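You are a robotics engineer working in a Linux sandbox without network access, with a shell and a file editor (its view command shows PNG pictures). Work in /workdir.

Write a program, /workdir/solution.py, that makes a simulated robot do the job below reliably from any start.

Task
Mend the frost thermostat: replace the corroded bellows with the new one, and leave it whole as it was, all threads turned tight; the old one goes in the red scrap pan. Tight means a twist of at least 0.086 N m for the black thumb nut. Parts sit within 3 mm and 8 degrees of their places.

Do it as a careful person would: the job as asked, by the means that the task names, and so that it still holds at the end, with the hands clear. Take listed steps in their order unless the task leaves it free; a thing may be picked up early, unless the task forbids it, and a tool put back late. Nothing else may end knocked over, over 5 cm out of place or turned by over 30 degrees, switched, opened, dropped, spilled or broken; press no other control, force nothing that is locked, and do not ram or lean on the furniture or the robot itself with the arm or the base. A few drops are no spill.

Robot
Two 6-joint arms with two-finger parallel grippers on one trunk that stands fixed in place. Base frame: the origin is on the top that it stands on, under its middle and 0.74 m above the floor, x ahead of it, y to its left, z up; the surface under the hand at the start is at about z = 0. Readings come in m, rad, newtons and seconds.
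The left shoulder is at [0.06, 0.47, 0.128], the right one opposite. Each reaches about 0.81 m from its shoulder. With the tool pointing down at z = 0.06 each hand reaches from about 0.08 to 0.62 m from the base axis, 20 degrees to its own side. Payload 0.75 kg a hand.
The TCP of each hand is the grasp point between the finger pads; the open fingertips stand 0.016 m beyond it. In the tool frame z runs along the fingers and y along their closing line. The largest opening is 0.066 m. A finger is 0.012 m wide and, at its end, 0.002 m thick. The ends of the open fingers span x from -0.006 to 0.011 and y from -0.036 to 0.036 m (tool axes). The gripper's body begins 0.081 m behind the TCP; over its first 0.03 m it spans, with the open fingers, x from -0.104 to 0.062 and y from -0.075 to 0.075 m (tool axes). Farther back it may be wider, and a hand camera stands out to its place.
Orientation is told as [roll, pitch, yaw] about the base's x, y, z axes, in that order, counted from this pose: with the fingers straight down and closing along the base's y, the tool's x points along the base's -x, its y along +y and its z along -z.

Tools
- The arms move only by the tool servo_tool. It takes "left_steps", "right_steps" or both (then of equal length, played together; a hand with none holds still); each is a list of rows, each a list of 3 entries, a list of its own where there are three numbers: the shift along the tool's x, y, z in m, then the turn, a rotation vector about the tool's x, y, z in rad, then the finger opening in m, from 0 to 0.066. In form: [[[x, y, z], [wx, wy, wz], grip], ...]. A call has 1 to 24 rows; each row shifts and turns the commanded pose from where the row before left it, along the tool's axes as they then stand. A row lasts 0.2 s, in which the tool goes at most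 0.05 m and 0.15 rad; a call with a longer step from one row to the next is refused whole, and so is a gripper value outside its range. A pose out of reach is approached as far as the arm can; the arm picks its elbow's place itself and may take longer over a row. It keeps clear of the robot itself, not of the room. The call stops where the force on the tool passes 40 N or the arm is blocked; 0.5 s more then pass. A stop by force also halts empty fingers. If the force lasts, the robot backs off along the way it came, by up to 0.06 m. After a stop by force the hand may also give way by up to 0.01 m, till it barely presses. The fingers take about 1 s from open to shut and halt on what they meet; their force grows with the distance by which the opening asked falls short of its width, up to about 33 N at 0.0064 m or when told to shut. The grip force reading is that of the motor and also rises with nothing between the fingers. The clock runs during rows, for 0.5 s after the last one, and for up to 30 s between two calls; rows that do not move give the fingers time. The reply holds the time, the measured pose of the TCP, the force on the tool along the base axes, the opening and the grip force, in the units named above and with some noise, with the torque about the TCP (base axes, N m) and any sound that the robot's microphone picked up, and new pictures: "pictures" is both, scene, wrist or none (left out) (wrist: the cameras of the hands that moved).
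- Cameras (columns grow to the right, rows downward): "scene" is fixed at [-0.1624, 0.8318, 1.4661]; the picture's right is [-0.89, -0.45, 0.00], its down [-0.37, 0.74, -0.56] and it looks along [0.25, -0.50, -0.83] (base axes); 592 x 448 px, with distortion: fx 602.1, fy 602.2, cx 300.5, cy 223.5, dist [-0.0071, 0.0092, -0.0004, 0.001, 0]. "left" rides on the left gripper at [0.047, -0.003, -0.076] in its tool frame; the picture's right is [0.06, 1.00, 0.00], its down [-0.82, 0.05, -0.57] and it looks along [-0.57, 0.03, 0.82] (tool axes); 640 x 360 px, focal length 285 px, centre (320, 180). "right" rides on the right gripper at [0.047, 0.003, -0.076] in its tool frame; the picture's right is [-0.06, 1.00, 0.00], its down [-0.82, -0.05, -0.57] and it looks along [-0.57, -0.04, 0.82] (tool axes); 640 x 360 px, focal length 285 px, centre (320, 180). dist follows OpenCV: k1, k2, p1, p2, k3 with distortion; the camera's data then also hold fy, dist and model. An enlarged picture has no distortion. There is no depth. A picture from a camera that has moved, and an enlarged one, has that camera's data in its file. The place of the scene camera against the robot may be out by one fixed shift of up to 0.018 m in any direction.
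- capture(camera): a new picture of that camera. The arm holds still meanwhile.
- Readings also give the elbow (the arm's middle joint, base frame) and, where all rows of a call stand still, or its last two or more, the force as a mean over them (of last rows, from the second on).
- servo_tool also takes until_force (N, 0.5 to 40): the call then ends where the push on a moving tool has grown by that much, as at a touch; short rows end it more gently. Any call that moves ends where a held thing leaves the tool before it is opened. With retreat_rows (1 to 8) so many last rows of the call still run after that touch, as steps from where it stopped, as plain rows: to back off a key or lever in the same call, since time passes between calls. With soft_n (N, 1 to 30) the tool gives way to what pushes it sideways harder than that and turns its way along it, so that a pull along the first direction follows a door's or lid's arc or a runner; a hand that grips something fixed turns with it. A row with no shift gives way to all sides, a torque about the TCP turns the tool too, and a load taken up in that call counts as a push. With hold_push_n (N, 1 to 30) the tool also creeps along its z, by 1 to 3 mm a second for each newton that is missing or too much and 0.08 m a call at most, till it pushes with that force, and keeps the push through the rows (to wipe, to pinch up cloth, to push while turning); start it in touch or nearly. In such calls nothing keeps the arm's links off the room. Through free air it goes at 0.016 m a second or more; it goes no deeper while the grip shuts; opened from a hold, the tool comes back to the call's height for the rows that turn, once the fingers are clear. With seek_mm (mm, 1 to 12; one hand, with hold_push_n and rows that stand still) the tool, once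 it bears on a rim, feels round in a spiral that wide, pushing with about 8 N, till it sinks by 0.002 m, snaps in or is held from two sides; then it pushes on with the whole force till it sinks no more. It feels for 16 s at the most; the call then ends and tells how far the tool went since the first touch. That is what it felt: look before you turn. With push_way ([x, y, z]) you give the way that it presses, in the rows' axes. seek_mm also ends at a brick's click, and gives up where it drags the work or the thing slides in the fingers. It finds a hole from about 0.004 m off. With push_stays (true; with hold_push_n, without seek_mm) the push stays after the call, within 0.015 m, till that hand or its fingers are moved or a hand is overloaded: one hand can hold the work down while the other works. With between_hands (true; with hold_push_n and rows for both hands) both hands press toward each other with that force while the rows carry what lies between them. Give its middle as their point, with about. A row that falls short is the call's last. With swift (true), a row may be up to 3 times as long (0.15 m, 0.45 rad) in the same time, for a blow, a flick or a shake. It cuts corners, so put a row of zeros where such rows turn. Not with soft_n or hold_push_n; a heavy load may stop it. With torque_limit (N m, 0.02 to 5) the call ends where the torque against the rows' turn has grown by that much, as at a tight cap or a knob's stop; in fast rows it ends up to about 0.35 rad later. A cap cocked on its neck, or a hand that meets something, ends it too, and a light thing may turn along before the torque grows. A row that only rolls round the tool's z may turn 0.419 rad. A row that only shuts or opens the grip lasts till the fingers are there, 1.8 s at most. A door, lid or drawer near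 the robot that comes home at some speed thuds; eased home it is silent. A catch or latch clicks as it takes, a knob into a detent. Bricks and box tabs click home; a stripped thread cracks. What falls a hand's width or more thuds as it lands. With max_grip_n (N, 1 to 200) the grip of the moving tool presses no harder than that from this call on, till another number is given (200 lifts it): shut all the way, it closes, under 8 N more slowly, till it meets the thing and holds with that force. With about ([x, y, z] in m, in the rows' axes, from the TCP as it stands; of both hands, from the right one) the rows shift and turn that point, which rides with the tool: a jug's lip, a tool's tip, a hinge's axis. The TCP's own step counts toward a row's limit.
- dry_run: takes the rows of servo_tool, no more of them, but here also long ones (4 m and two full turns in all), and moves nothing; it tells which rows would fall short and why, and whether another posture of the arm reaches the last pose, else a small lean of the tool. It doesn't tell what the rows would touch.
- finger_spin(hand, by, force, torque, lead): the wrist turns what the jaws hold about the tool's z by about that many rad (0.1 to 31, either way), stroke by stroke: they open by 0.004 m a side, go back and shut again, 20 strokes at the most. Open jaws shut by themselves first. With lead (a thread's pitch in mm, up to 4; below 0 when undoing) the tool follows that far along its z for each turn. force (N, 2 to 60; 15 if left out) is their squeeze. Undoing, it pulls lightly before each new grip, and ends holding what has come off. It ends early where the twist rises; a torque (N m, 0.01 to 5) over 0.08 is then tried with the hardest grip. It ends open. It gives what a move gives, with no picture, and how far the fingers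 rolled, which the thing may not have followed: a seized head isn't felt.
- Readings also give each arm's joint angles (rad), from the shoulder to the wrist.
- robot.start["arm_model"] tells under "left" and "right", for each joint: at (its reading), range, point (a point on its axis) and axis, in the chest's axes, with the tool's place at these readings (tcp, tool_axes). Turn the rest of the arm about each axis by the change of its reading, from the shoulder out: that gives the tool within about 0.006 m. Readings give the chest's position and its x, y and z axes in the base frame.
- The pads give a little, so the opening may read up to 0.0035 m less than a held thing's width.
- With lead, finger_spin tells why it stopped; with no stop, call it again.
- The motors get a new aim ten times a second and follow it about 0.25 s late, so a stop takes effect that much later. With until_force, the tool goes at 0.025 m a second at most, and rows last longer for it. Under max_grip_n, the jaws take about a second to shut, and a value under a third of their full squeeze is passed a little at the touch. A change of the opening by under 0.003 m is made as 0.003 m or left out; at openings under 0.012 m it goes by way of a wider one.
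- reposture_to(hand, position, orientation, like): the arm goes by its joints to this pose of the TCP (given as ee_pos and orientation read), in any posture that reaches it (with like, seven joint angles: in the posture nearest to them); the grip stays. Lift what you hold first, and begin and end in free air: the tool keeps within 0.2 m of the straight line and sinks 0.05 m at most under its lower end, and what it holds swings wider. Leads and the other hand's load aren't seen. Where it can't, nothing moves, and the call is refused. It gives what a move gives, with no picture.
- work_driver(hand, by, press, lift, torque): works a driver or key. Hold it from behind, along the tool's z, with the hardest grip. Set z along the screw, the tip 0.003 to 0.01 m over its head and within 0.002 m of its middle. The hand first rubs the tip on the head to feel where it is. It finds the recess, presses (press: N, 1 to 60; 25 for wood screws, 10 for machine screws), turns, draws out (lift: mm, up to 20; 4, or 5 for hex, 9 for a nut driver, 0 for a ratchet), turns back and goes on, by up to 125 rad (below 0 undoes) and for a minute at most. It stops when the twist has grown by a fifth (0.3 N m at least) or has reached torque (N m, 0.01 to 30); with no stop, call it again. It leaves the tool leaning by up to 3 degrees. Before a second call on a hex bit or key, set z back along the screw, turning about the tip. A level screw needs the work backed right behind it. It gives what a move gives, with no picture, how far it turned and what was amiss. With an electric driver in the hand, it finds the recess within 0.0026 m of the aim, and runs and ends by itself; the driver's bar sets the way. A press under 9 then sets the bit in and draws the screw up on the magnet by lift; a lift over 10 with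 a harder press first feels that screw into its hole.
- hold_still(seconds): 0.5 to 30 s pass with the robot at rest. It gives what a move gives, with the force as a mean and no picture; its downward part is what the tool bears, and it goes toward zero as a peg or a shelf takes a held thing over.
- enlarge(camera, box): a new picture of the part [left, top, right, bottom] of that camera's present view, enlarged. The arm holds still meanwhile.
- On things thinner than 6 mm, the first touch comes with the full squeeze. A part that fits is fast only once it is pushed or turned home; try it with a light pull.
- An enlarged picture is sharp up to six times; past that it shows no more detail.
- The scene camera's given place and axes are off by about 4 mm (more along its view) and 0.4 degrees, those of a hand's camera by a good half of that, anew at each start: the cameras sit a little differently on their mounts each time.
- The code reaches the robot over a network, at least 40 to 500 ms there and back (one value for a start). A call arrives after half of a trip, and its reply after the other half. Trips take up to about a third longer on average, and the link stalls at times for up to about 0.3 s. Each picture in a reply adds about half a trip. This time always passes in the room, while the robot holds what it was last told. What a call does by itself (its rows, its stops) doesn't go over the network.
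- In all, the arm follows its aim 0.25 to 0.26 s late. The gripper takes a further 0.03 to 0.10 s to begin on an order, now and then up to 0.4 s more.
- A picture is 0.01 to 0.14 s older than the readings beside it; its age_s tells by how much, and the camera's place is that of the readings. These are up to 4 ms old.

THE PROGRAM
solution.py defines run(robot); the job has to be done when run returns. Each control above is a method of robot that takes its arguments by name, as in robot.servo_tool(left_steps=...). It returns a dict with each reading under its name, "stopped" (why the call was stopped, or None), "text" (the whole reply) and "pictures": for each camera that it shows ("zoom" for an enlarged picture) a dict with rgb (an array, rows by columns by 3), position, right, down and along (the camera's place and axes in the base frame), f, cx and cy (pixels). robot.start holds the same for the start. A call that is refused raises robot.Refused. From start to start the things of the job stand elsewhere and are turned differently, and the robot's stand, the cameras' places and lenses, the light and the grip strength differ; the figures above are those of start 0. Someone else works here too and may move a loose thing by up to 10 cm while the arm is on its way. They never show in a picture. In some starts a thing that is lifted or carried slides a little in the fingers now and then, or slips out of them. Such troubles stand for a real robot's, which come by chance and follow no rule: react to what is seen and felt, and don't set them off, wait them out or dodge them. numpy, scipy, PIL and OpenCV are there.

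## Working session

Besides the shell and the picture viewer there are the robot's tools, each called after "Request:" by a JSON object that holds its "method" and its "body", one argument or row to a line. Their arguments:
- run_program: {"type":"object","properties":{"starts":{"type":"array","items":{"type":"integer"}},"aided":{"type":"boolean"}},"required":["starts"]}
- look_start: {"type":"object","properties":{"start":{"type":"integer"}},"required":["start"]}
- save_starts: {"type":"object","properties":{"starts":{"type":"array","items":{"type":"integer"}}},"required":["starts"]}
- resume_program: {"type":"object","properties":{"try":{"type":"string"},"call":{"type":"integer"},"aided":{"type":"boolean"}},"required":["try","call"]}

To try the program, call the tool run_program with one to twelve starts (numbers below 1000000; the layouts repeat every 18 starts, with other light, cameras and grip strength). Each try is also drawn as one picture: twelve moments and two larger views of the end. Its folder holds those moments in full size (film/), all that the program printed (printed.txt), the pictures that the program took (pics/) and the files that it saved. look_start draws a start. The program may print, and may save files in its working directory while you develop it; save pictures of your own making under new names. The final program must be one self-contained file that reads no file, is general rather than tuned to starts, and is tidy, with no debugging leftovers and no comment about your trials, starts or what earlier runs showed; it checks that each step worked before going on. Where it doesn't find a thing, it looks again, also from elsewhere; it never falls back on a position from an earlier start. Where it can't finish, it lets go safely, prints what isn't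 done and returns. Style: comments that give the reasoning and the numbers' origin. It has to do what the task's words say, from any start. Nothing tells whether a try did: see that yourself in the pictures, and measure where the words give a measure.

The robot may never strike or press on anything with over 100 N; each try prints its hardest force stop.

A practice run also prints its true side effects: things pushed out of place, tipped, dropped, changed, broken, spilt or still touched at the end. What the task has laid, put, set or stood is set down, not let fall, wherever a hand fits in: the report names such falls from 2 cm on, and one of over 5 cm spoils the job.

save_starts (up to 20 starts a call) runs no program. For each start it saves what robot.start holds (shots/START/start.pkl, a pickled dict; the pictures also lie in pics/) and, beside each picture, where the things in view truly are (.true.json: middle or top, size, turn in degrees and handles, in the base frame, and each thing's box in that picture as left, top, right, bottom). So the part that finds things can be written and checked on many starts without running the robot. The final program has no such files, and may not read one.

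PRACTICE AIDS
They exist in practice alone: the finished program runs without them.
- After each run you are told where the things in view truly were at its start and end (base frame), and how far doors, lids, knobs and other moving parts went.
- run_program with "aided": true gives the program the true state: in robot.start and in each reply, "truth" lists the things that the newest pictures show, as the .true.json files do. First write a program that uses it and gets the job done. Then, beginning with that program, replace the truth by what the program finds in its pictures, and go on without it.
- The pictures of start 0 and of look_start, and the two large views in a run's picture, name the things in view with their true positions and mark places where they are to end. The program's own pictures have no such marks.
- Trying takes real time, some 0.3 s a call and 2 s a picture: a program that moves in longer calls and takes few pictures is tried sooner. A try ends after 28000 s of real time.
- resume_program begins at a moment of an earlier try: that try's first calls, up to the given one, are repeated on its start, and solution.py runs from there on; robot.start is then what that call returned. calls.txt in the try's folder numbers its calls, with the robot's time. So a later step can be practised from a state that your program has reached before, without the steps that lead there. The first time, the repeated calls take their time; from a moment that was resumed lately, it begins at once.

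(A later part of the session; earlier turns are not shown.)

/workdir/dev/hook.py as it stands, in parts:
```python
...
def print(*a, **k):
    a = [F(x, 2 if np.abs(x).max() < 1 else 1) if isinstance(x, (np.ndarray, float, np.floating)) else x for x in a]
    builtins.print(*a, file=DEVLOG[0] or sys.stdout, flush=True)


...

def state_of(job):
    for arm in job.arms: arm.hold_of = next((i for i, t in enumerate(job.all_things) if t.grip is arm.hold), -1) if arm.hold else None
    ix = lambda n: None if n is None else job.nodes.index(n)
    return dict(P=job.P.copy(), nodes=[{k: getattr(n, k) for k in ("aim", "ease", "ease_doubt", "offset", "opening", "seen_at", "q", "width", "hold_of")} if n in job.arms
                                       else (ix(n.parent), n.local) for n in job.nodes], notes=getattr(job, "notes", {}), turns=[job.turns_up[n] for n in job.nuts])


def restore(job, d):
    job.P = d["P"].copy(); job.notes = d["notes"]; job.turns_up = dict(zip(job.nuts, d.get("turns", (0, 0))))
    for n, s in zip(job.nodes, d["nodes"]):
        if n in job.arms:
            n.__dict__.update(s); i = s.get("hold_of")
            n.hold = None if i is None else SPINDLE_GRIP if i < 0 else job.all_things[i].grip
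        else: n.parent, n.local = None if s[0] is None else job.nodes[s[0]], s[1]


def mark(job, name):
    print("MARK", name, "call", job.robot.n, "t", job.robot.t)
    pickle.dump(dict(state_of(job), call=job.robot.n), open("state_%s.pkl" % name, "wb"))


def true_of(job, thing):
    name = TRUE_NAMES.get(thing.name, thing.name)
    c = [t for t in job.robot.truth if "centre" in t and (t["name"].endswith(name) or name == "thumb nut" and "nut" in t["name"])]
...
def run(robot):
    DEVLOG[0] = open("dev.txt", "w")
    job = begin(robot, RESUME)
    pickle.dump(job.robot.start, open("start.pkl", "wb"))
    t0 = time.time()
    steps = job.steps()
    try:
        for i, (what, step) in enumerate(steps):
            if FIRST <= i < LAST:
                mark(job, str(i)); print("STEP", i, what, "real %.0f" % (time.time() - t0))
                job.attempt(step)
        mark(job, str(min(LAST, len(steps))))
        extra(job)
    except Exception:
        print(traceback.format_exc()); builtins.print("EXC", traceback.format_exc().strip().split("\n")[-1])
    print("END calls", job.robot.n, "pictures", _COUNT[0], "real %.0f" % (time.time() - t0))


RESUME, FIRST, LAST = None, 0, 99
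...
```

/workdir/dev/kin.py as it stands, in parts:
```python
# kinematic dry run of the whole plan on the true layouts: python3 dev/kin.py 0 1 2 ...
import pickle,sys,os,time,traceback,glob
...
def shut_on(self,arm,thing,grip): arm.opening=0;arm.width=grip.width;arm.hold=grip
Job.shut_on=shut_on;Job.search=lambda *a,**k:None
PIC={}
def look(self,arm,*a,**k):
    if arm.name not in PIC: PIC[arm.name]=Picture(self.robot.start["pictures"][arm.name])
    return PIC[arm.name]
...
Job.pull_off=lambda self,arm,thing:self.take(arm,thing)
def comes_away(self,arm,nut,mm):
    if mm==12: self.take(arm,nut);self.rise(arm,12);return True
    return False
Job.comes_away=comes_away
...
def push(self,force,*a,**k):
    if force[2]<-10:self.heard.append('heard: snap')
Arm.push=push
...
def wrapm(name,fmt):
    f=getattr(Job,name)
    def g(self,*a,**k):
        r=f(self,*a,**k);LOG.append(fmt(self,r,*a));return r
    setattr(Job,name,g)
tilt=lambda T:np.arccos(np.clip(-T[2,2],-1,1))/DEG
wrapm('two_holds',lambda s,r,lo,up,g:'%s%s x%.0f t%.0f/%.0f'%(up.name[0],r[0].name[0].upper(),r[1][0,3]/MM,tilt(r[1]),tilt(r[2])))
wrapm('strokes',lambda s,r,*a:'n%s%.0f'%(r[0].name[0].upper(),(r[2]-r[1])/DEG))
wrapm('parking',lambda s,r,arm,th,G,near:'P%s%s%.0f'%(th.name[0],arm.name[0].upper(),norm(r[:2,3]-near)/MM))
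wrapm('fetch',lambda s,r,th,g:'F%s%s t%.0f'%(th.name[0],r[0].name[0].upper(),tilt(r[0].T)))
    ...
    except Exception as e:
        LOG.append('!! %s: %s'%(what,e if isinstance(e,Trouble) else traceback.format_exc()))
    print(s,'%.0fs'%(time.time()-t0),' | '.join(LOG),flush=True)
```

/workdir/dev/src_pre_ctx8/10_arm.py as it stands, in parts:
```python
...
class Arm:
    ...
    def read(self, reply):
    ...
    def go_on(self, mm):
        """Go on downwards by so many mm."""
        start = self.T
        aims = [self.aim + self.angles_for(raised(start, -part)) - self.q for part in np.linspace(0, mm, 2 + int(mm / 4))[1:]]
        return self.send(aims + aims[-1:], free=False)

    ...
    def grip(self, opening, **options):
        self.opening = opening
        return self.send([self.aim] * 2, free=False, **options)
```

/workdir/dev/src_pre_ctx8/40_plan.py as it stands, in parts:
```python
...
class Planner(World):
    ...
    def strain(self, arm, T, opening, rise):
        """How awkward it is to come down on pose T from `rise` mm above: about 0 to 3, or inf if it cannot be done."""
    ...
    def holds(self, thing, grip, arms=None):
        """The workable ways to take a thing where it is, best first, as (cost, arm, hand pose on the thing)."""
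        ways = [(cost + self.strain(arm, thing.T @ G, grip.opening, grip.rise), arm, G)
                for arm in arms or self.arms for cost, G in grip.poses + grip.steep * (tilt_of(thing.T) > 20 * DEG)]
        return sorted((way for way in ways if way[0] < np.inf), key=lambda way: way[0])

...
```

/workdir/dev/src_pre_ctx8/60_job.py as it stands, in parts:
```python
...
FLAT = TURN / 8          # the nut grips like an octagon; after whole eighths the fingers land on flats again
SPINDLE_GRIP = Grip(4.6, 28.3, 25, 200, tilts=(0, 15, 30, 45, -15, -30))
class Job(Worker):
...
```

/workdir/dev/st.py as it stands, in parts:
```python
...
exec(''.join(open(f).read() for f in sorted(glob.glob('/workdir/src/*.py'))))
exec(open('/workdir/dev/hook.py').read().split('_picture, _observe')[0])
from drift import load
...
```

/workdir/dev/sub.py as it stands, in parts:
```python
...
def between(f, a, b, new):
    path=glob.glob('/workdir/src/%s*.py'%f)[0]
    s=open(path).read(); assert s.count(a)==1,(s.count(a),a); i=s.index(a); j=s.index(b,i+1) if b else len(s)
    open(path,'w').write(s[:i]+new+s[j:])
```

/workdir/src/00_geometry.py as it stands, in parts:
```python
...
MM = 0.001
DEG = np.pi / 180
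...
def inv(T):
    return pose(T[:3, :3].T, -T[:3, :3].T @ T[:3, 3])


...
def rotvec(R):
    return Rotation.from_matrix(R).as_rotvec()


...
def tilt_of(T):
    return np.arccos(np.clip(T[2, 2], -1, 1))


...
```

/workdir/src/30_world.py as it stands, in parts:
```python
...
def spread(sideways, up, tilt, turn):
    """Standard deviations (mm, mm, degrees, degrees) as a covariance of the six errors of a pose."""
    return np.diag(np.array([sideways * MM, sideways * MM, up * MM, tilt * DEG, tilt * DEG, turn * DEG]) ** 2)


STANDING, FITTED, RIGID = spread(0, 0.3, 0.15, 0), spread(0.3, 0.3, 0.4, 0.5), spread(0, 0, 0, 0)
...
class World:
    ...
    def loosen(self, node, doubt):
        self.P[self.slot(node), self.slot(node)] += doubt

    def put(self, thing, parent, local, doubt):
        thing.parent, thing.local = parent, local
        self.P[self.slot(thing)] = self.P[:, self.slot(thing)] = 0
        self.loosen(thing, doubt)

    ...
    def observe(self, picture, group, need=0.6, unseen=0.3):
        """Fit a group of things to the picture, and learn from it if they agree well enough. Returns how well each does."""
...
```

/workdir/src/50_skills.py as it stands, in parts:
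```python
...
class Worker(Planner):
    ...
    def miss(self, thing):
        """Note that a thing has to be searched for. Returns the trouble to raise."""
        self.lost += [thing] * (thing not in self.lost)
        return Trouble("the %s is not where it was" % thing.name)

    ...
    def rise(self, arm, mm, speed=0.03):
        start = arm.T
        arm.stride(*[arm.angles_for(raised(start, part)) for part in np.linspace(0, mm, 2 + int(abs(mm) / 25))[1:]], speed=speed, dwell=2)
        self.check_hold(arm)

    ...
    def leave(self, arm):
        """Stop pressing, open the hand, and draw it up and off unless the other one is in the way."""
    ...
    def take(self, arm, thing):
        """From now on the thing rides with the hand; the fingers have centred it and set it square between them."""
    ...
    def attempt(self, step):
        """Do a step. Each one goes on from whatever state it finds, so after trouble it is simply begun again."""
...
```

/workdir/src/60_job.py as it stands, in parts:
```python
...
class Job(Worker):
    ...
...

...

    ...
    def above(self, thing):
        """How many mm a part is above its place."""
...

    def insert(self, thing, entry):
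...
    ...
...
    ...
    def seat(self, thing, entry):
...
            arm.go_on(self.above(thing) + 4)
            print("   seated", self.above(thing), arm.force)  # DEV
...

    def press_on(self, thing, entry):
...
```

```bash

    def let_go(self):
        """Find out what the hands still hold, and open those that carry nothing."""
        reply = self.robot.hold_still(seconds=1.5)      # for fingers to shut and for what fell to come to rest
        for arm in self.arms:
            arm.read(reply)
            with suppress(Trouble):
                self.check_hold(arm)
        for arm in sorted(self.arms, key=lambda arm: -arm.T[2, 3]):
            if arm.opening == 0 and not self.load(arm):
                self.leave(arm)
                if arm.other.opening == 0 and not self.load(arm.other):
                    self.retire(arm)

    def recover(self):
        self.let_go()
        if self.tries > 1 and not self.lost:
            self.review()
        while self.lost:
            self.find_again(self.lost[0])
            self.lost.pop(0)

    def stand_down(self):
        """Put down whatever is held and take the hands out of the way."""
        if any(arm.opening == 0 for arm in self.arms):
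            self.let_go()
        for arm in self.arms:
            if self.load(arm):
                self.park(arm, arm.T[:2, 3])
        for arm in sorted(self.arms, key=lambda arm: -arm.T[2, 3]):
            self.retire(arm)
E
cat > src/60_job.py <<'E'


# ---------------------------------------------------------------- the job

TURN = 2 * np.pi
FLAT = TURN / 8          # the nut grips like an octagon, whose corners lie along the plate when it is tight
SPINDLE_GRIP = Grip(4.6, 28.3, 25, 200, tilts=(0, 15, 30, 45, -15, -30))


class Job(Worker):
    def __init__(self, robot):
        on_its_side = [(0, 90, 0)]
        bellows = dict(grip=Grip(36.8, 7, 45, 15, middle=13), clear=42, is_round=True, home=shift(AXIS, 0, 11), topples=on_its_side)
        self.plate = Thing("thermostat", PLATE, look_alike=180)
        self.old, self.new = Thing("corroded bellows", OLD_BELLOWS, **bellows), Thing("new bellows", NEW_BELLOWS, **bellows)
        self.bridge = Thing("bridge", BRIDGE, Grip(23.2, 8.5, 35, 200, (90, 270), (0, 12, 24, -12), middle=11.5), clear=24,
                            home=shift(AXIS, 0, 33), topples=[(90, 0, 0), (-90, 0, 0), (109, 0, 0), (-109, 0, 0)])
        self.nuts = [Thing("thumb nut", NUT, Grip(14.2, 3, 30, 200, range(0, 360, 45), (0,), pad=0, middle=4.8), clear=16, is_round=True,
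                           home=shift(x, 0, 41) @ flat(0, 0, FLAT / 2), topples=on_its_side) for x in STUDS]
        self.cover = Thing("cover", COVER, Grip(55.3, 25, 62, 200, (0, 180), (0, 15, 30, 45, -15, -30), (6, -6, 18, -18, 30, 42)), clear=66,
                           home=shift(0, 0, 10))
        self.knob = Thing("knob", KNOB, Grip(31, 5, 30, 200, tilts=(0, 12, 24, 36, 46, -12, -24), middle=11), clear=20, is_round=True,
                          home=shift(AXIS, 0, 58), topples=[(0, 111, 0), (0, 180, 0)])
        self.tray, self.pan = Thing("spares tray", SPARES_TRAY, margin=4, look_alike=90), Thing("scrap pan", SCRAP_PAN, margin=4, look_alike=90)
        self.leaflet, card = Thing("leaflet", PROP, margin=15), Thing("card", CARD, margin=15)
        foot, post = Thing("post's foot", POST_FOOT, margin=10), Thing("post", POST, margin=10)
        parts = [self.old, self.bridge, self.cover, self.knob, *self.nuts]
        super().__init__(robot, [self.plate, *parts, self.new, self.tray, self.pan, self.leaflet, card, foot, post])
        for part in parts:
            self.put(part, self.plate, part.home, FITTED)
        self.put(card, self.leaflet, CARD_PLACE, RIGID)
        self.put(foot, None, np.eye(4), RIGID)
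        self.put(post, foot, POST_PLACE, RIGID)
        foot.loose = False
        self.turns_up = {nut: 0.0 for nut in self.nuts}      # from tight
        self.snapped = []                                    # the push fits that have been pressed home again
        self.origin = self.bench = None                      # where the thermostat belongs, and where it is worked on
        self.dial = Dial()

    # ---- finding the things

    def survey(self):
        for arm in self.arms:
            # Back along its own length the arm meets nothing, wherever the things stand.
            arm.stride(np.r_[arm.q[0], arm.rest[1:5], arm.q[5]], arm.rest, speed=0.15)
        wanted, scene, evidence = (self.plate, self.tray, self.pan), self.picture(self.scene), 0
        for station in range(len(self.arms[0].lookouts)):
            for arm in self.arms if station else ():
                arm.stride(arm.lookouts[station])
            pictures = [scene] + [self.picture(arm.camera) for arm in self.arms]
            for thing in wanted:
                if thing.local is not None or self.locate(thing, pictures[station > 0:], np.array([0.15, 0]), 0.55):
                    for picture in pictures[station > 0:]:
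                        self.observe(picture, self.family(thing), 0.72)
            evidence = self.find_leaflet(pictures, evidence)
            if all(thing.local is not None for thing in wanted):
                break
        for thing in wanted:
            if thing.local is None and not self.search(thing, np.array([0.2, 0]), (0.35,)):
                raise Trouble("the %s is not to be found" % thing.name)

    def find_leaflet(self, pictures, evidence):
        def faces_robot(places):
            return np.cos(np.arctan2(places[:, 1], places[:, 0] - 0.1) - places[:, 2] - np.pi / 2) > 0.6

        fit, T = self.candidates(self.leaflet, pictures, np.array([0.15, 0]), 0.7, allowed=faces_robot)[0]
        if fit > max(evidence, 0.4):
            self.put(self.leaflet, None, T, STANDING + spread(15, 0, 0, 3))
            for picture in pictures:
                self.observe(picture, self.family(self.leaflet))
        return max(fit, evidence)

    def inspect(self):
        """See the things from close by. Views from unlike sides show how each camera and each joint is off."""
        for arm in self.arms:
            self.retire(arm.other)
            seen = []

            def novelty(T):
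                return min((norm(gap(S, T)[3:]) + 3 * norm((S - T)[:3, 2]) for S in seen), default=0)

            for _ in range(3):
                views = self.viewpoints(arm, apply(self.plate.T, [0, 0, 0.05]), 0.19)
                if views:
                    seen.append(min(views, key=lambda view: view[0] - novelty(view[1]))[1])
                    self.travel(arm, arm.reach(seen[-1]), OPEN)
                    self.look(arm, self.plate)
        self.origin = self.bench = self.plate.T
        arm = self.bring_camera(self.tray.T[:3, 3], 0.24)
        if arm:
            self.look(arm, self.tray)
        if not self.search(self.new, self.tray.T[:2, 3], (0.08, 0.2)):
            raise Trouble("the %s is not to be found" % self.new.name)

    def look(self, arm, thing):
        picture = super().look(arm, thing)
        if thing is self.knob or thing is self.plate and self.knob.root in (self.plate, arm):
            self.read_dial(picture)
        return picture

    def read_dial(self, picture):
        pass

    def is_home(self, part):
        off = inv(self.plate.T @ part.home) @ part.T
        return (norm(off[:2, 3]) < 2.5 * MM and -3 * MM < off[2, 3] < (7 if part in self.nuts else 3.5) * MM
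                and tilt_of(off) < 5 * DEG and (part.is_round or abs(yaw_of(off)) < 5 * DEG))

    def fit_on(self, part):
        """From now on the part rides with the plate, turned as it is."""
        turn = yaw_of(inv(self.plate.T @ part.home) @ part.T) * part.is_round
        height = np.clip(self.turns_up.get(part, 0), 0, THREAD) * PITCH
        self.put(part, self.plate, part.home @ flat(0, 0, turn, height), FITTED)

    def find_again(self, thing):
        before = thing.T
        found = super().find_again(thing)
        if found and thing is self.plate and self.origin is not None:
            # The hands can only have swung it about a stud. If neither has stayed, someone has given it a new place.
            if min(norm(((thing.T - before) @ nut.home)[:2, 3]) for nut in self.nuts) > 25 * MM:
                self.origin, self.bench = (thing.T @ inv(before) @ T for T in (self.origin, self.bench))
        elif found and thing.home is not None and self.is_home(thing):
            self.turns_up.update({thing: THREAD} if thing in self.nuts else {})
            self.fit_on(thing)
        return found

    # ---- moving the whole thermostat

    def supposing(self, T, cost):
        """What cost() would be with the thermostat standing at T."""
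        before, self.plate.local = self.plate.local, T
        try:
            return cost() if self.room_at(self.plate, T) > 5 * MM else np.inf
        finally:
            self.plate.local = before

    def slide(self, goal):
        """Slide the thermostat to a goal by its cover. Tells if a hand could do that."""
        grip = self.cover.grip
        ways = [(cost + self.supposing(goal, lambda: self.strain(arm, self.cover.T @ G, grip.opening, grip.rise)), arm, G)
                for cost, arm, G in self.holds(self.cover, grip)]
        cost, arm, G = min(ways, key=lambda way: way[0], default=(np.inf, None, None))
        if cost == np.inf:
            return False
        self.reach_round(arm, self.cover, G, grip)
        self.shut_on(arm, self.cover, grip)
        start, step = arm.T, gap(arm.T, goal @ inv(self.plate.T) @ arm.T)
        held = inv(start) @ self.plate.T
        arm.stride(*[arm.angles_for(raised(moved(start, part * step), mm)) for part, mm in ((0.3, 1), (0.7, 1), (1, -1))], speed=0.03, free=False)
        self.plate.local = arm.T @ held
        self.stand(self.plate, spread(3, 0, 0, 2))
        self.leave(arm)
        self.look(arm, self.plate)
        return True

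    def put_back(self):
        """Turning the nuts drags the thermostat along a little; more than a little is undone."""
        for _ in range(3):
            off = inv(self.origin) @ self.plate.T
            if norm(off[:2, 3]) < 20 * MM and abs(yaw_of(off)) < 12 * DEG:
                return
            step = gap(self.plate.T, self.origin)
            if not any(self.slide(moved(self.plate.T, part * step)) for part in (1, 0.6, 0.3)):
                raise Trouble("the %s cannot be moved back" % self.plate.name)

    # ---- pulling off the push fits

    def hold_cover_and(self, thing, grip):
        """One hand on the cover and the other on a part above it. Returns the arms in that order."""
        def plan():
            return self.two_holds(self.cover, thing, grip)

        cost, first, H, G = plan()
        if cost > 12:
            # It stands too cramped for two hands. Close by there may be more room.
            places = [flat(*(self.origin[:2, 3] + rot([0, 0, turn * FLAT])[:2, 0] * 35 * MM), yaw_of(self.origin)) for turn in range(8)]
            better, place = min(((self.supposing(T, lambda: plan()[0]), T) for T in places), key=lambda way: way[0])
            if better < cost - 3 and self.slide(place):
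                self.bench = place
                cost, first, H, G = plan()
        if cost == np.inf:
            raise Trouble("two hands cannot get at the %s" % self.plate.name)
        for arm, part, hold, its_grip in ((first, self.cover, H, self.cover.grip), (first.other, thing, G, grip)):
            self.reach_round(arm, part, hold, its_grip)
            self.shut_on(arm, part, its_grip)
        return first, first.other

    def pull_off(self, arm, thing):
        """The thermostat stands loose, so the other hand presses down a little harder than this one pulls."""
        holder = arm.other
        self.take(arm, thing)
        angles, holder_angles, start, arm.heard, holder.heard = arm.q, holder.q, (arm.T - holder.T)[2, 3], "", ""
        for force in range(6, 31, 4):        # friction adds some 7 N to the reading, and at 40 N the robot stops
            stopped = holder.push([0, 0, -min(force + 4, 25)], holder_angles) or arm.push([0, 0, force], angles)
            print("   pull", force, arm.force, holder.force, ((arm.T - holder.T)[2, 3] - start) / MM, arm.width, holder.width)  # DEV
            free = "pop" in arm.heard + holder.heard or (arm.T - holder.T)[2, 3] - start > 2.5 * MM
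            if free or stopped:
                break
        arm.push([0, 0, 0])
        holder.push([0, 0, 0])
        if not free:
            self.fit_on(thing)
            raise Trouble("the %s does not come off" % thing.name)

    def take_off_knob(self):
        if self.knob.parent is self.plate:
            holder, arm = self.hold_cover_and(self.knob, self.knob.grip)
            self.pull_off(arm, self.knob)
            self.rise(arm, self.knob.clear)
            self.lay_aside(self.knob)
            self.retire(arm)
            self.leave(holder)
        self.lay_aside(self.knob)

    def take_off_cover(self):
        if self.cover.parent is self.plate:
            arm, holder = self.hold_cover_and(self.bridge, SPINDLE_GRIP)
            self.pull_off(arm, self.cover)
            self.leave(holder)
            self.retire(holder)
            self.rise(arm, self.cover.clear - self.above(self.cover))
        self.lay_aside(self.cover)

    def lay_aside(self, thing):
        """Bring a part to the bare table, from its place or from wherever it has fallen."""
        if thing.parent not in self.arms and self.room_at(thing, flat(*thing.T[:2, 3], yaw_of(thing.T))) < 3 * MM:
            self.pick(thing)
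        if thing.parent in self.arms:
            self.park(thing.parent, thing.T[:2, 3])

    # ---- threads

    def strokes(self, nut):
        """The arm that can best turn a nut, and between which angles of its last joint."""
        ways = []
        for arm in self.arms:
            cost, G = min(((self.strain(arm, nut.T @ G, nut.grip.opening, nut.grip.rise), G) for _, G in nut.grip.poses), key=lambda way: way[0])
            low, high = self.roll_range(arm, nut.T @ G, nut.grip.opening)
            ways.append((cost + 6 / max(high - low - FLAT / 2, 1e-9) - 2 * (arm.opening == 0), arm, low, high))
        cost, arm, low, high = min(ways, key=lambda way: way[0])
        if cost > 20:
            raise Trouble("there is no room to turn the %s" % nut.name)
        if arm.other.opening == 0:
            self.leave(arm.other)
        return arm, low, high

    def grip_nut(self, arm, nut, start, end):
        """Shut the fingers on two flats of a nut, for a stroke of the last joint from about start towards end."""
        holds = [(arm.kin.roll_sign * q[5], G) for _, G in nut.grip.poses for q in [arm.reach(nut.T @ G)] if q is not None]
        holds = sorted((hold for hold in holds if -0.02 < (hold[0] - start) / (end - start) < 1), key=lambda hold: abs(hold[0] - start))
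        if not holds:
            raise Trouble("no hand can get at the %s" % nut.name)
        roll, G = holds[0]
        if arm.opening > 0:
            self.hover(arm, nut, holds[:5][-1][1], nut.grip)     # a look from the other side shows where the hand's own axis is
            self.reach_round(arm, nut, G, nut.grip)
        else:
            # The press has slid the fingertips down to the bridge. They must not sink beside it when they open.
            arm.push([0, 0, 2])
            arm.opening = 25 * MM
            arm.nudge(nut.T @ flat(0, 0, yaw_of(inv(nut.T) @ arm.T) + np.pi) @ nut.grip.poses[0][1])
            arm.roll(roll - arm.roll_angle, 0.4)
            self.look(arm, nut)
            arm.settle(nut.T @ G, 0.5, 4)
        self.shut_on(arm, nut, nut.grip)

    def twist(self, arm, nut, angle, press, **options):
        """One stroke, clockwise if positive. Tells if it was stopped by the torque.

        The press keeps the thermostat from turning along. Under it the hand strays, so it aims back to where the work began.
        """
        before, strayed = (arm.roll_angle, yaw_of(self.plate.T)), ((self.plate.T - self.bench) @ nut.home)[:3, 3] * [1, 1, 0]
        back = -strayed * min(0.6, 2.5 * MM / (norm(strayed) + 1e-9)) * (0.3 < self.turns_up[nut] < THREAD - 1)
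        arm.push([0, 0, -press], arm.angles_for(pose(None, back) @ arm.T))
        stopped = arm.roll(angle, **options)
        self.turns_up[nut] -= (arm.roll_angle - before[0]) / TURN
        self.fit_on(nut)
        self.loosen(self.plate, spread(1.5, 0, 0, 6 if stopped else 2))
        self.look(arm, nut)
        self.turns_up[nut] -= wrap(yaw_of(self.plate.T) - before[1]) / TURN
        nut.local = nut.local @ flat(0, 0, yaw_of(inv(nut.T) @ arm.T) + np.pi)
        print("   stroke %.2f" % self.turns_up[nut], arm.force, arm.torque, (inv(nut.T) @ arm.T)[:3, 3] / MM, "%.4f" % arm.width, "strayed", strayed[:2] / MM, wrap(yaw_of(self.plate.T) - before[1]) / DEG)  # DEV
        return bool(stopped)

    def comes_away(self, arm, part):
        """Lift a part a little and see whether the thermostat stays behind. If not, lower it again."""
        arm.push([0, 0, 0])
        start, place, standing = arm.T, part.local, self.plate.T
        self.take(arm, part)
        arm.settle(raised(start, 12), 1.5, 3, free=False)
        self.check_hold(arm)
        # The picture is fitted from both guesses: that the thermostat hangs from the hand, and that it stands.
        picture, fits = self.picture(arm.camera), []
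        for T in (arm.T @ inv(start) @ standing, standing):
            self.put(self.plate, None, T, spread(2, 1, 2, 2))
            fits.append((self.observe(picture, self.family(self.plate), need=2)[-1], T))
        self.put(self.plate, None, max(fits, key=lambda fit: fit[0])[1], spread(2, 1, 2, 2))
        self.observe(picture, self.family(self.plate), 0.5)
        parted = (inv(self.plate.T) @ part.T - place)[2, 3] / MM
        print("   lift %.2f %.2f" % (fits[0][0], fits[1][0]), parted, (arm.T - start)[2, 3] / MM)  # DEV
        self.put(self.plate, None, standing, STANDING + spread(2, 0, 0, 2))
        if parted > 6:
            return True
        self.put(part, self.plate, place, FITTED)
        arm.settle(start, 1, 3, free=False)
        return False

    def unscrew(self, nut):
        if nut.parent is self.plate:
            self.turn_off(nut, *self.strokes(nut))
        self.lay_aside(nut)

    def turn_off(self, nut, arm, low, high):
        stuck = int(not 0.1 < self.turns_up[nut] < THREAD - 0.3)
        for _ in range(40):
            if stuck and self.turns_up[nut] > THREAD - 0.3:
                # A nut that has been let go on the stud's tip catches again, and has to be turned on before it turns off.
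                self.grip_nut(arm, nut, low, high)
                self.turns_up[nut], stuck = THREAD, 0
                self.twist(arm, nut, min(high - arm.roll_angle, np.pi), 6, torque_limit=0.12)
            self.grip_nut(arm, nut, high, low)
            before, stroke = self.turns_up[nut], arm.roll_angle - low
            to_go = (THREAD - before) * TURN
            if stuck:
                stroke = min(stroke, FLAT)
                stopped = self.twist(arm, nut, -stroke, min(10 + 5 * stuck, 25))
            else:
                # So the thread is made to end in the middle of a stroke.
                stroke = to_go - stroke / 2 if 0.6 * stroke < to_go < 1.4 * stroke else min(stroke, max(to_go, 0) + np.pi)
                stopped = self.twist(arm, nut, -stroke, 6, torque_limit=0.15)
            stuck = stuck + 1 if stopped or (self.turns_up[nut] - before) * TURN < 0.5 * stroke - 5 * DEG else 0
            if self.turns_up[nut] > THREAD - 0.3 * bool(stuck) and self.comes_away(arm, nut):
                return
            if stuck > 4:
                break
        raise Trouble("the %s does not come off" % nut.name)

    def screw_on(self, nut):
        if nut.parent is not self.plate:
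            self.insert(nut, 8)
            self.turns_up[nut] = THREAD
            self.fit_on(nut)
        arm, low, high = self.strokes(nut)
        sticks = stops = 0
        for _ in range(50):
            if arm.opening > 0 or arm.roll_angle > high - (FLAT if stops == 0 else FLAT / 3):
                self.grip_nut(arm, nut, low, high)
            if self.turns_up[nut] > 0.45:
                sticks += self.twist(arm, nut, min(high - arm.roll_angle, (self.turns_up[nut] - 0.35) * TURN), 6, torque_limit=0.12)
            else:
                # A stop comes a quarter second late, hence the slow rows. Two stops running at well over 0.086 N m: it is tight.
                stopped = self.twist(arm, nut, min(high - arm.roll_angle, FLAT), 12, step=1.8 * DEG, torque_limit=0.14)
                stops = stops + 1 if stopped else 0
            if stops == 2:
                self.leave(arm)
                self.look(arm, nut)
                return
            if sticks == 3:                      # it is cocked on the thread: off with it, and anew
                self.turn_off(nut, arm, low, high)
                break
            if self.turns_up[nut] < -0.6:        # it should be down by now, if it has taken the thread at all
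                if self.comes_away(arm, nut):
                    break
                self.turns_up[nut] = 0.45
        raise Trouble("the %s does not get tight" % nut.name)

    # ---- the bellows

    def scrap_old(self):
        while not (self.old.parent is None and (np.abs(inv(self.pan.T) @ self.old.T)[:3, 3] < [0.05, 0.05, 0.024]).all()):
            arm, goal = self.fetch(self.old, self.turns(self.old, self.pan.T @ shift(z=TRAY_FLOOR)))
            in_pan = inv(self.pan.T) @ goal
            self.travel(arm, arm.reach(raised(goal @ inv(self.old.local), 45)))
            self.look(arm, self.pan)
            self.set_down(arm, flat(*(self.pan.T @ in_pan)[:2, 3], yaw_of(goal), TRAY_FLOOR * MM))

    # ---- putting it together

    def align(self, arm, thing, home):
        """Bring a part over its place on the plate, going by pictures that show both."""
        def target():
            return raised(self.plate.T @ home @ inv(thing.local), thing.clear)

        def edges_in_view(T):
            shapes = [(part.solids, inv(T @ arm.camera.local) @ part.T) for part in self.family(self.plate)]
            return sum(len(picture.edges(shapes + [(thing.solids, inv(arm.camera.local) @ thing.local)], i)[0]) for i in range(len(shapes)))

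        # The part hides much of the plate, so look first from the side that shows most for the least way.
        self.retire(arm.other)
        picture, frame, views = self.look(arm, thing), flat(0, 0, yaw_of(target())), []
        for aside in [(0, 0), (-15, 0), (-30, 0), (40, 0), (0, 35), (0, -35), (0, 65), (0, -65)]:
            T = pose(None, (frame @ shift(*aside))[:3, 3]) @ target()
            if arm.reach(T) is not None and self.gaps(arm, [arm.reach(T)], arm.width, True).min() > 0:
                views.append((edges_in_view(T) / (1 + norm(aside) / 60), T))
        self.travel(arm, arm.reach(max(views, key=lambda view: view[0], default=(0, target()))[1]))
        self.look(arm, self.plate)
        if norm(gap(arm.T, target())[:2]) > 8 * MM:
            self.travel(arm, arm.reach(target()))
        arm.settle(target(), 1.0, 3)
        self.look(arm, self.plate)

    def above(self, thing):
        """How many mm a part is above its place."""
        return (inv(self.plate.T) @ thing.T - thing.home)[2, 3] / MM

    def insert(self, thing, entry):
        """Start a part on its studs, seat or spindle, which it meets `entry` mm above its place. Returns the arm."""
        goal = self.plate.T @ thing.home
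        arm, goal = self.fetch(thing, [goal] if thing is self.knob else self.turns(thing, goal))     # the knob keeps its setting
        home = inv(self.plate.T) @ goal
        self.align(arm, thing, home)
        for miss in range(9):
            # The holes leave about 1.3 mm of play. After a miss, try a little further out each time, all round.
            aside = flat(0, 0, 2.4 * miss) @ shift(0.2 * miss) @ flat(0, 0, -2.4 * miss)
            arm.come_down(raised(self.plate.T @ home @ aside @ inv(thing.local), entry + 3), 0.6)
            arm.go_on(self.above(thing) - entry + 6)
            self.check_hold(arm)
            self.look(arm, self.plate)
            print("   insert", (inv(self.plate.T @ home) @ thing.T)[:3, 3] / MM, rotvec((inv(self.plate.T @ home) @ thing.T)[:3, :3]) / DEG, "F", arm.force)  # DEV
            if self.above(thing) < entry - 2:
                return arm
            self.rise(arm, 5)
        self.rise(arm, thing.clear - self.above(thing))
        self.park(arm, self.plate.T[:2, 3])
        raise Trouble("the %s does not go on" % thing.name)

    def check_place(self, arm, part):
        """Let go of a part, and see that it has stayed in its place."""
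        self.fit_on(part)
        self.leave(arm)
        self.loosen(part, spread(2, 2, 2, 2))
        share = self.observe(self.look(arm, part), [part], need=2, unseen=0.8)[0]
        print("   placed %.2f" % share, (inv(part.home) @ part.local)[:3, 3] / MM, rotvec((inv(part.home) @ part.local)[:3, :3]) / DEG)  # DEV
        if share < 0.45 or not self.is_home(part):
            self.put(part, None, part.T, STANDING)
            raise self.miss(part)
        self.fit_on(part)

    def seat(self, thing, entry):
        if thing.parent is not self.plate:
            arm = self.insert(thing, entry)
            arm.go_on(self.above(thing) + 4)
            print("   seated", self.above(thing), arm.force)  # DEV
            self.check_place(arm, thing)

    def press_on(self, thing, entry):
        if thing.parent is self.plate and thing in self.snapped:
            return
        for arm in self.arms:
            arm.heard = ""
        if thing.parent is self.plate:
            arm = self.grasp(thing)
        else:
            arm = self.insert(thing, entry)
            arm.go_on(self.above(thing) + 2)
        angles = arm.q
        for force in range(6, 33, 5):
            if "snap" in arm.heard or arm.push([0, 0, -force], angles):
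                break
            print("   press", force, self.above(thing), arm.force, arm.heard)  # DEV
        self.fit_on(thing)
        # With no snap heard it is taken and pressed once more, and then tried with a light pull.
        if "snap" not in arm.heard and (self.tries == 0 or self.comes_away(arm, thing)):
            raise Trouble("the %s does not snap home" % thing.name)
        self.snapped.append(thing)
        self.check_place(arm, thing)

    def steps(self):
        return [("find the things", self.survey), ("see them from close by", self.inspect),
                ("take off the knob", self.take_off_knob), ("take off the cover", self.take_off_cover),
                ("undo one nut", lambda: self.unscrew(self.nuts[0])), ("undo the other nut", lambda: self.unscrew(self.nuts[1])),
                ("take off the bridge", lambda: self.lay_aside(self.bridge)), ("put the old bellows in the pan", self.scrap_old),
                ("seat the new bellows", lambda: self.seat(self.new, 7)), ("put the bridge back", lambda: self.seat(self.bridge, 15)),
                ("screw on one nut", lambda: self.screw_on(self.nuts[0])), ("screw on the other nut", lambda: self.screw_on(self.nuts[1])),
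                ("put the cover back", lambda: self.press_on(self.cover, 11)), ("put the knob back", lambda: self.press_on(self.knob, 8.7)),
                ("leave the thermostat where it stood", self.put_back)]


def run(robot):
    job = Job(robot)
    steps = job.steps()
    try:
        while steps:
            job.attempt(steps[0][1])
            steps.pop(0)
        print("The thermostat is mended.")
    except Trouble as trouble:
        print("Stopped because %s. Not done: %s." % (trouble, "; ".join(what for what, _ in steps)))
    try:
        job.attempt(job.stand_down)
    except Trouble as trouble:
        print("The hands are not clear, because %s." % trouble)
E
python3 - <<'E'
import sys; sys.path.insert(0,'/workdir/dev'); from sub import *
sub('00','from functools import cached_property\n','from contextlib import suppress\nfrom functools import cached_property\n')
sub('30','is_round=False, look_alike=360, topples=()):','is_round=False, look_alike=360, home=None, topples=()):')
sub('30','self.clear, self.look_alike = clear, look_alike','self.clear, self.look_alike, self.home = clear, look_alike, home')
sub('30','''        self.robot, self.all_things = robot, things
''','''        self.robot, self.all_things = robot, things
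        self.landmark = things[0]        # the parts have their homes on it, and its many edges help any picture that shows it
''')
sub('30','''        slack = 0.05 * thing.size / MM
''','''        slack = 0.05 * thing.size / MM
        if fallen and thing.home is not None:
            yield 0.1, raised(self.landmark.T @ thing.home, 2), spread(2, 4, 3, 3)
''')
E
cat > src/45_dial.py <<'E'


class Dial:
    pass
E
```

```text
(no output)
```

```bash
cd /workdir; python3 - <<'E'
import sys; sys.path.insert(0,'/workdir/dev'); from sub import *
sub('60','''        self.snapped.append(thing)
        self.check_place(arm, thing)
''','''        self.snapped.append(thing)
        self.leave(arm)
        self.look(arm, thing)
''')
between('60','    def check_place(self','    def press_on(','''    def seat(self, part, entry):
        """Set a part in its place, let go, and see that it has stayed there."""
        if part.parent is self.plate:
            return
        arm = self.insert(part, entry)
        arm.go_on(self.above(part) + 4)
        print("   seated", self.above(part), arm.force)  # DEV
        self.fit_on(part)
        self.leave(arm)
        self.loosen(part, spread(2, 2, 2, 2))
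        share = self.observe(self.look(arm, part), [part], need=2, unseen=0.8)[0]
        print("   placed %.2f" % share, (inv(part.home) @ part.local)[:3, 3] / MM, rotvec((inv(part.home) @ part.local)[:3, :3]) / DEG)  # DEV
        if share < 0.45 or not self.is_home(part):
            self.put(part, None, part.T, STANDING)
            raise self.miss(part)
        self.fit_on(part)

''')
sub('60','0.6 * stroke < to_go < 1.4 * stroke','0.7 * stroke < to_go < 1.3 * stroke')
sub('60','min(high - arm.roll_angle, FLAT), 12, step','min(high - arm.roll_angle, 39 * DEG), 12, step')
sub('60',' - 2 * (arm.opening == 0), arm, low, high))',', arm, low, high))')
sub('60','''        if arm.other.opening == 0:
            self.leave(arm.other)
        return arm, low, high''','''        return arm, low, high''')
s=open('dev/hook.py').read()
a=s.index('def state_of'); b=s.index('def mark(')
s=s[:a]+'''def state_of(job):
    for arm in job.arms: arm.hold_of = next((i for i, t in enumerate(job.all_things) if t.grip is arm.hold), -1) if arm.hold else None
    ix = lambda n: None if n is None else job.nodes.index(n)
    return dict(P=job.P.copy(), nodes=[{k: getattr(n, k) for k in ("aim", "ease", "ease_doubt", "offset", "opening", "told_opening", "seen_at", "q", "width", "hold_of")} if n in job.arms
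                                       else (ix(n.parent), n.local) for n in job.nodes], turns=[job.turns_up[n] for n in job.nuts],
                more=dict(origin=job.origin, bench=job.bench, dial=dict(job.dial.__dict__), snapped=[ix(n) for n in job.snapped], lost=[ix(n) for n in job.lost]))


def restore(job, d):
    job.P = d["P"].copy(); job.turns_up = dict(zip(job.nuts, d.get("turns", (0, 0))))
    for n, s in zip(job.nodes, d["nodes"]):
        if n in job.arms:
            n.__dict__.update(s); i = s.get("hold_of"); n.told_opening = s.get("told_opening", n.opening)
            n.hold = None if i is None else SPINDLE_GRIP if i < 0 else job.all_things[i].grip
        else: n.parent, n.local = None if s[0] is None else job.nodes[s[0]], s[1]
    m = d.get("more")
    if m:
        job.origin, job.bench = m["origin"], m["bench"]; job.dial.__dict__.update(m["dial"])
        job.snapped, job.lost = [job.nodes[i] for i in m["snapped"]], [job.nodes[i] for i in m["lost"]]
    else: job.origin = job.bench = job.plate.local


'''+s[b:]
s=s.replace('''        mark(job, str(min(LAST, len(steps))))
''','''        mark(job, str(min(LAST, len(steps))))
        if LAST >= len(steps): job.attempt(job.stand_down)
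''')
open('dev/hook.py','w').write(s)
s=open('dev/kin.py').read()
s=s.replace("Job.search=lambda *a,**k:None","Job.search=lambda *a,**k:True;Job.observe=lambda *a,**k:[1.0]")
s=s.replace('''def comes_away(self,arm,nut,mm):
    if mm==12: self.take(arm,nut);self.rise(arm,12);return True
    return False''','''def comes_away(self,arm,nut):
    self.take(arm,nut);self.rise(arm,12);return True''')
s=s.replace("self.heard.append('heard: snap')","self.heard+='heard: snap'")
s=s.replace("""wrapm('two_holds',lambda s,r,lo,up,g:'%s%s x%.0f t%.0f/%.0f'%(up.name[0],r[0].name[0].upper(),r[1][0,3]/MM,tilt(r[1]),tilt(r[2])))""",
"""wrapm('two_holds',lambda s,r,lo,up,g:'%s%s(%.0f) x%.0f t%.0f/%.0f'%(up.name[0],r[1].name[0].upper(),r[0],r[2][0,3]/MM,tilt(r[2]),tilt(r[3])) if r[1] else 'inf')
wrapm('slide',lambda s,r,g:'SLIDE %s'%r)""")
s=s.replace("lambda s,r,arm,th,G,near:","lambda s,r,arm,th,near:")
open('dev/kin.py','w').write(s)
E
cat dev/kin_extra.py | head -5; export OMP_NUM_THREADS=1; (python3 dev/kin.py 0 1 2 3 4 5 6 7 8 > /tmp/k0.txt 2>&1 &  python3 dev/kin.py 9 10 11 12 13 14 15 16 17 > /tmp/k1.txt 2>&1; wait); cat /tmp/k0.txt /tmp/k1.txt | cut -c1-700
```

```text
if os.environ.get('DBG'):
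    def route(self,arm,goal):
        try: return _route(self,arm,goal)
        except Trouble:
            names=['table','other']+[t.name for t in self.things]
0 1s !! take off the knob: Traceback (most recent call last):
  File "/workdir/dev/kin.py", line 60, in <module>
    for what,step in job.steps()[1:]: step()
                                      ~~~~^^
  File "<string>", line 1610, in take_off_knob
  File "<string>", line 1576, in hold_cover_and
  File "<string>", line 1574, in plan
  File "/workdir/dev/kin.py", line 39, in g
    r=f(self,*a,**k);LOG.append(fmt(self,r,*a));return r
  File "<string>", line 1021, in two_holds
  File "<string>", line 1013, in holds
TypeError: can't multiply sequence by non-int of type 'numpy.bool'

1 1s !! take off the knob: Traceback (most recent call last):
  File "/workdir/dev/kin.py", line 60, in <module>
    for what,step in job.steps()[1:]: step()
                                      ~~~~^^
  File "<string>", line 1610, in take_off_knob
  File "<string>", line 1576, in hold_cover_and
  File "<string>", line 1574, in plan
  File "/workdir/dev/kin.py", line 39, in g
    r=f(self,*a,**k);LOG.append(fmt(self,r,*a));return r
  File "<string>", line 1021, in two_holds
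  File "<string>", line 1013, in holds
TypeError: can't multiply sequence by non-int of type 'numpy.bool'

2 1s !! take off the knob: Traceback (most recent call last):
  File "/workdir/dev/kin.py", line 60, in <module>
    for what,step in job.steps()[1:]: step()
                                      ~~~~^^
  File "<string>", line 1610, in take_off_knob
  File "<string>", line 1576, in hold_cover_and
  File "<string>", line 1574, in plan
  File "/workdir/dev/kin.py", line 39, in g
    r=f(self,*a,**k);LOG.append(fmt(self,r,*a));return r
  File "<string>", line 1021, in two_holds
  File "<string>", line 1013, in holds
TypeError: can't multiply sequence by non-int of type 'numpy.bool'

3 1s !! take off the knob: Traceback (most recent call last):
  File "/workdir/dev/kin.py", line 60, in <module>
    for what,step in job.steps()[1:]: step()
                                      ~~~~^^
  File "<string>", line 1610, in take_off_knob
  File "<string>", line 1576, in hold_cover_and
  File "<string>", line 1574, in plan
  File "/workdir/dev/kin.py", line 39, in g
    r=f(self,*a,**k);LOG.append(fmt(self,r,*a));return r
  File "<string>", line 1021, in two_holds
  File "<string>", line 1013, in holds
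TypeError: can't multiply sequence by non-int of type 'numpy.bool'

4 1s !! take off the knob: Traceback (most recent call last):
  File "/workdir/dev/kin.py", line 60, in <module>
    for what,step in job.steps()[1:]: step()
                                      ~~~~^^
  File "<string>", line 1610, in take_off_knob
  File "<string>", line 1576, in hold_cover_and
  File "<string>", line 1574, in plan
  File "/workdir/dev/kin.py", line 39, in g
    r=f(self,*a,**k);LOG.append(fmt(self,r,*a));return r
  File "<string>", line 1021, in two_holds
  File "<string>", line 1013, in holds
TypeError: can't multiply sequence by non-int of type 'numpy.bool'

5 1s !! take off the knob: Traceback (most recent call last):
  File "/workdir/dev/kin.py", line 60, in <module>
    for what,step in job.steps()[1:]: step()
                                      ~~~~^^
  File "<string>", line 1610, in take_off_knob
  File "<string>", line 1576, in hold_cover_and
  File "<string>", line 1574, in plan
  File "/workdir/dev/kin.py", line 39, in g
    r=f(self,*a,**k);LOG.append(fmt(self,r,*a));return r
  File "<string>", line 1021, in two_holds
  File "<string>", line 1013, in holds
TypeError: can't multiply sequence by non-int of type 'numpy.bool'

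6 1s !! take off the knob: Traceback (most recent call last):
  File "/workdir/dev/kin.py", line 60, in <module>
    for what,step in job.steps()[1:]: step()
                                      ~~~~^^
  File "<string>", line 1610, in take_off_knob
  File "<string>", line 1576, in hold_cover_and
  File "<string>", line 1574, in plan
  File "/workdir/dev/kin.py", line 39, in g
    r=f(self,*a,**k);LOG.append(fmt(self,r,*a));return r
  File "<string>", line 1021, in two_holds
  File "<string>", line 1013, in holds
TypeError: can't multiply sequence by non-int of type 'numpy.bool'

7 1s !! take off the knob: Traceback (most recent call last):
  File "/workdir/dev/kin.py", line 60, in <module>
    for what,step in job.steps()[1:]: step()
                                      ~~~~^^
  File "<string>", line 1610, in take_off_knob
  File "<string>", line 1576, in hold_cover_and
  File "<string>", line 1574, in plan
  File "/workdir/dev/kin.py", line 39, in g
    r=f(self,*a,**k);LOG.append(fmt(self,r,*a));return r
  File "<string>", line 1021, in two_holds
  File "<string>", line 1013, in holds
TypeError: can't multiply sequence by non-int of type 'numpy.bool'

8 1s !! take off the knob: Traceback (most recent call last):
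  File "/workdir/dev/kin.py", line 60, in <module>
    for what,step in job.steps()[1:]: step()
                                      ~~~~^^
  File "<string>", line 1610, in take_off_knob
  File "<string>", line 1576, in hold_cover_and
  File "<string>", line 1574, in plan
  File "/workdir/dev/kin.py", line 39, in g
    r=f(self,*a,**k);LOG.append(fmt(self,r,*a));return r
  File "<string>", line 1021, in two_holds
  File "<string>", line 1013, in holds
TypeError: can't multiply sequence by non-int of type 'numpy.bool'

9 1s !! take off the knob: Traceback (most recent call last):
  File "/workdir/dev/kin.py", line 60, in <module>
    for what,step in job.steps()[1:]: step()
                                      ~~~~^^
  File "<string>", line 1610, in take_off_knob
  File "<string>", line 1576, in hold_cover_and
  File "<string>", line 1574, in plan
  File "/workdir/dev/kin.py", line 39, in g
    r=f(self,*a,**k);LOG.append(fmt(self,r,*a));return r
  File "<string>", line 1021, in two_holds
  File "<string>", line 1013, in holds
TypeError: can't multiply sequence by non-int of type 'numpy.bool'

10 1s !! take off the knob: Traceback (most recent call last):
  File "/workdir/dev/kin.py", line 60, in <module>
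    for what,step in job.steps()[1:]: step()
                                      ~~~~^^
  File "<string>", line 1610, in take_off_knob
  File "<string>", line 1576, in hold_cover_and
  File "<string>", line 1574, in plan
  File "/workdir/dev/kin.py", line 39, in g
    r=f(self,*a,**k);LOG.append(fmt(self,r,*a));return r
  File "<string>", line 1021, in two_holds
  File "<string>", line 1013, in holds
TypeError: can't multiply sequence by non-int of type 'numpy.bool'

11 1s !! take off the knob: Traceback (most recent call last):
  File "/workdir/dev/kin.py", line 60, in <module>
    for what,step in job.steps()[1:]: step()
                                      ~~~~^^
  File "<string>", line 1610, in take_off_knob
  File "<string>", line 1576, in hold_cover_and
  File "<string>", line 1574, in plan
  File "/workdir/dev/kin.py", line 39, in g
    r=f(self,*a,**k);LOG.append(fmt(self,r,*a));return r
  File "<string>", line 1021, in two_holds
  File "<string>", line 1013, in holds
TypeError: can't multiply sequence by non-int of type 'numpy.bool'

12 1s !! take off the knob: Traceback (most recent call last):
  File "/workdir/dev/kin.py", line 60, in <module>
    for what,step in job.steps()[1:]: step()
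                                      ~~~~^^
  File "<string>", line 1610, in take_off_knob
  File "<string>", line 1576, in hold_cover_and
  File "<string>", line 1574, in plan
  File "/workdir/dev/kin.py", line 39, in g
    r=f(self,*a,**k);LOG.append(fmt(self,r,*a));return r
  File "<string>", line 1021, in two_holds
  File "<string>", line 1013, in holds
TypeError: can't multiply sequence by non-int of type 'numpy.bool'

13 1s !! take off the knob: Traceback (most recent call last):
  File "/workdir/dev/kin.py", line 60, in <module>
    for what,step in job.steps()[1:]: step()
                                      ~~~~^^
  File "<string>", line 1610, in take_off_knob
  File "<string>", line 1576, in hold_cover_and
  File "<string>", line 1574, in plan
  File "/workdir/dev/kin.py", line 39, in g
    r=f(self,*a,**k);LOG.append(fmt(self,r,*a));return r
  File "<string>", line 1021, in two_holds
  File "<string>", line 1013, in holds
TypeError: can't multiply sequence by non-int of type 'numpy.bool'

14 2s !! take off the knob: Traceback (most recent call last):
  File "/workdir/dev/kin.py", line 60, in <module>
    for what,step in job.steps()[1:]: step()
                                      ~~~~^^
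  File "<string>", line 1610, in take_off_knob
  File "<string>", line 1576, in hold_cover_and
  File "<string>", line 1574, in plan
  File "/workdir/dev/kin.py", line 39, in g
    r=f(self,*a,**k);LOG.append(fmt(self,r,*a));return r
  File "<string>", line 1021, in two_holds
  File "<string>", line 1013, in holds
TypeError: can't multiply sequence by non-int of type 'numpy.bool'

15 1s !! take off the knob: Traceback (most recent call last):
  File "/workdir/dev/kin.py", line 60, in <module>
    for what,step in job.steps()[1:]: step()
                                      ~~~~^^
  File "<string>", line 1610, in take_off_knob
  File "<string>", line 1576, in hold_cover_and
  File "<string>", line 1574, in plan
  File "/workdir/dev/kin.py", line 39, in g
    r=f(self,*a,**k);LOG.append(fmt(self,r,*a));return r
  File "<string>", line 1021, in two_holds
  File "<string>", line 1013, in holds
TypeError: can't multiply sequence by non-int of type 'numpy.bool'

16 1s !! take off the knob: Traceback (most recent call last):
  File "/workdir/dev/kin.py", line 60, in <module>
    for what,step in job.steps()[1:]: step()
                                      ~~~~^^
  File "<string>", line 1610, in take_off_knob
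  File "<string>", line 1576, in hold_cover_and
  File "<string>", line 1574, in plan
  File "/workdir/dev/kin.py", line 39, in g
    r=f(self,*a,**k);LOG.append(fmt(self,r,*a));return r
  File "<string>", line 1021, in two_holds
  File "<string>", line 1013, in holds
TypeError: can't multiply sequence by non-int of type 'numpy.bool'

17 1s !! take off the knob: Traceback (most recent call last):
  File "/workdir/dev/kin.py", line 60, in <module>
    for what,step in job.steps()[1:]: step()
                                      ~~~~^^
  File "<string>", line 1610, in take_off_knob
  File "<string>", line 1576, in hold_cover_and
  File "<string>", line 1574, in plan
  File "/workdir/dev/kin.py", line 39, in g
    r=f(self,*a,**k);LOG.append(fmt(self,r,*a));return r
  File "<string>", line 1021, in two_holds
  File "<string>", line 1013, in holds
TypeError: can't multiply sequence by non-int of type 'numpy.bool'
```

```bash
cd /workdir; python3 - <<'E'
import sys; sys.path.insert(0,'/workdir/dev'); from sub import *
sub('40','''        ways = [(cost + self.strain(arm, thing.T @ G, grip.opening, grip.rise), arm, G)
                for arm in arms or self.arms for cost, G in grip.poses + grip.steep * (tilt_of(thing.T) > 20 * DEG)]''','''        poses = grip.poses + (grip.steep if tilt_of(thing.T) > 20 * DEG else [])
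        ways = [(cost + self.strain(arm, thing.T @ G, grip.opening, grip.rise), arm, G) for arm in arms or self.arms for cost, G in poses]''')
s=open('dev/kin.py').read()
s=s.replace("else traceback.format_exc()))","else ' / '.join(l.strip() for l in traceback.format_exc().split('\\n')[-4:])))")
open('dev/kin.py','w').write(s)
open('dev/kall.sh','w').write('cd /workdir; export OMP_NUM_THREADS=1; (python3 dev/kin.py 0 1 2 3 4 5 6 7 8 > /tmp/k0.txt 2>&1 &  python3 dev/kin.py 9 10 11 12 13 14 15 16 17 > /tmp/k1.txt 2>&1; wait); cat /tmp/k0.txt /tmp/k1.txt | sed "s/ | /|/g" | cut -c1-${W:-420}\n')
E
OMP_NUM_THREADS=1 python3 dev/kin.py 1 | cut -c1-600
```

```text
1 17s kR(6) x38 t30/24 | PkL85 | bR(6) x26 t30/45 | PcR95 | nR321 | PtR75 | nR321 | PtR67 | PbR121 | FcR t0 | FnR t12 | FbR t0 | FtR t0 | nR321 | FtR t0 | nR321 | FcR t0 | FkR t0
```

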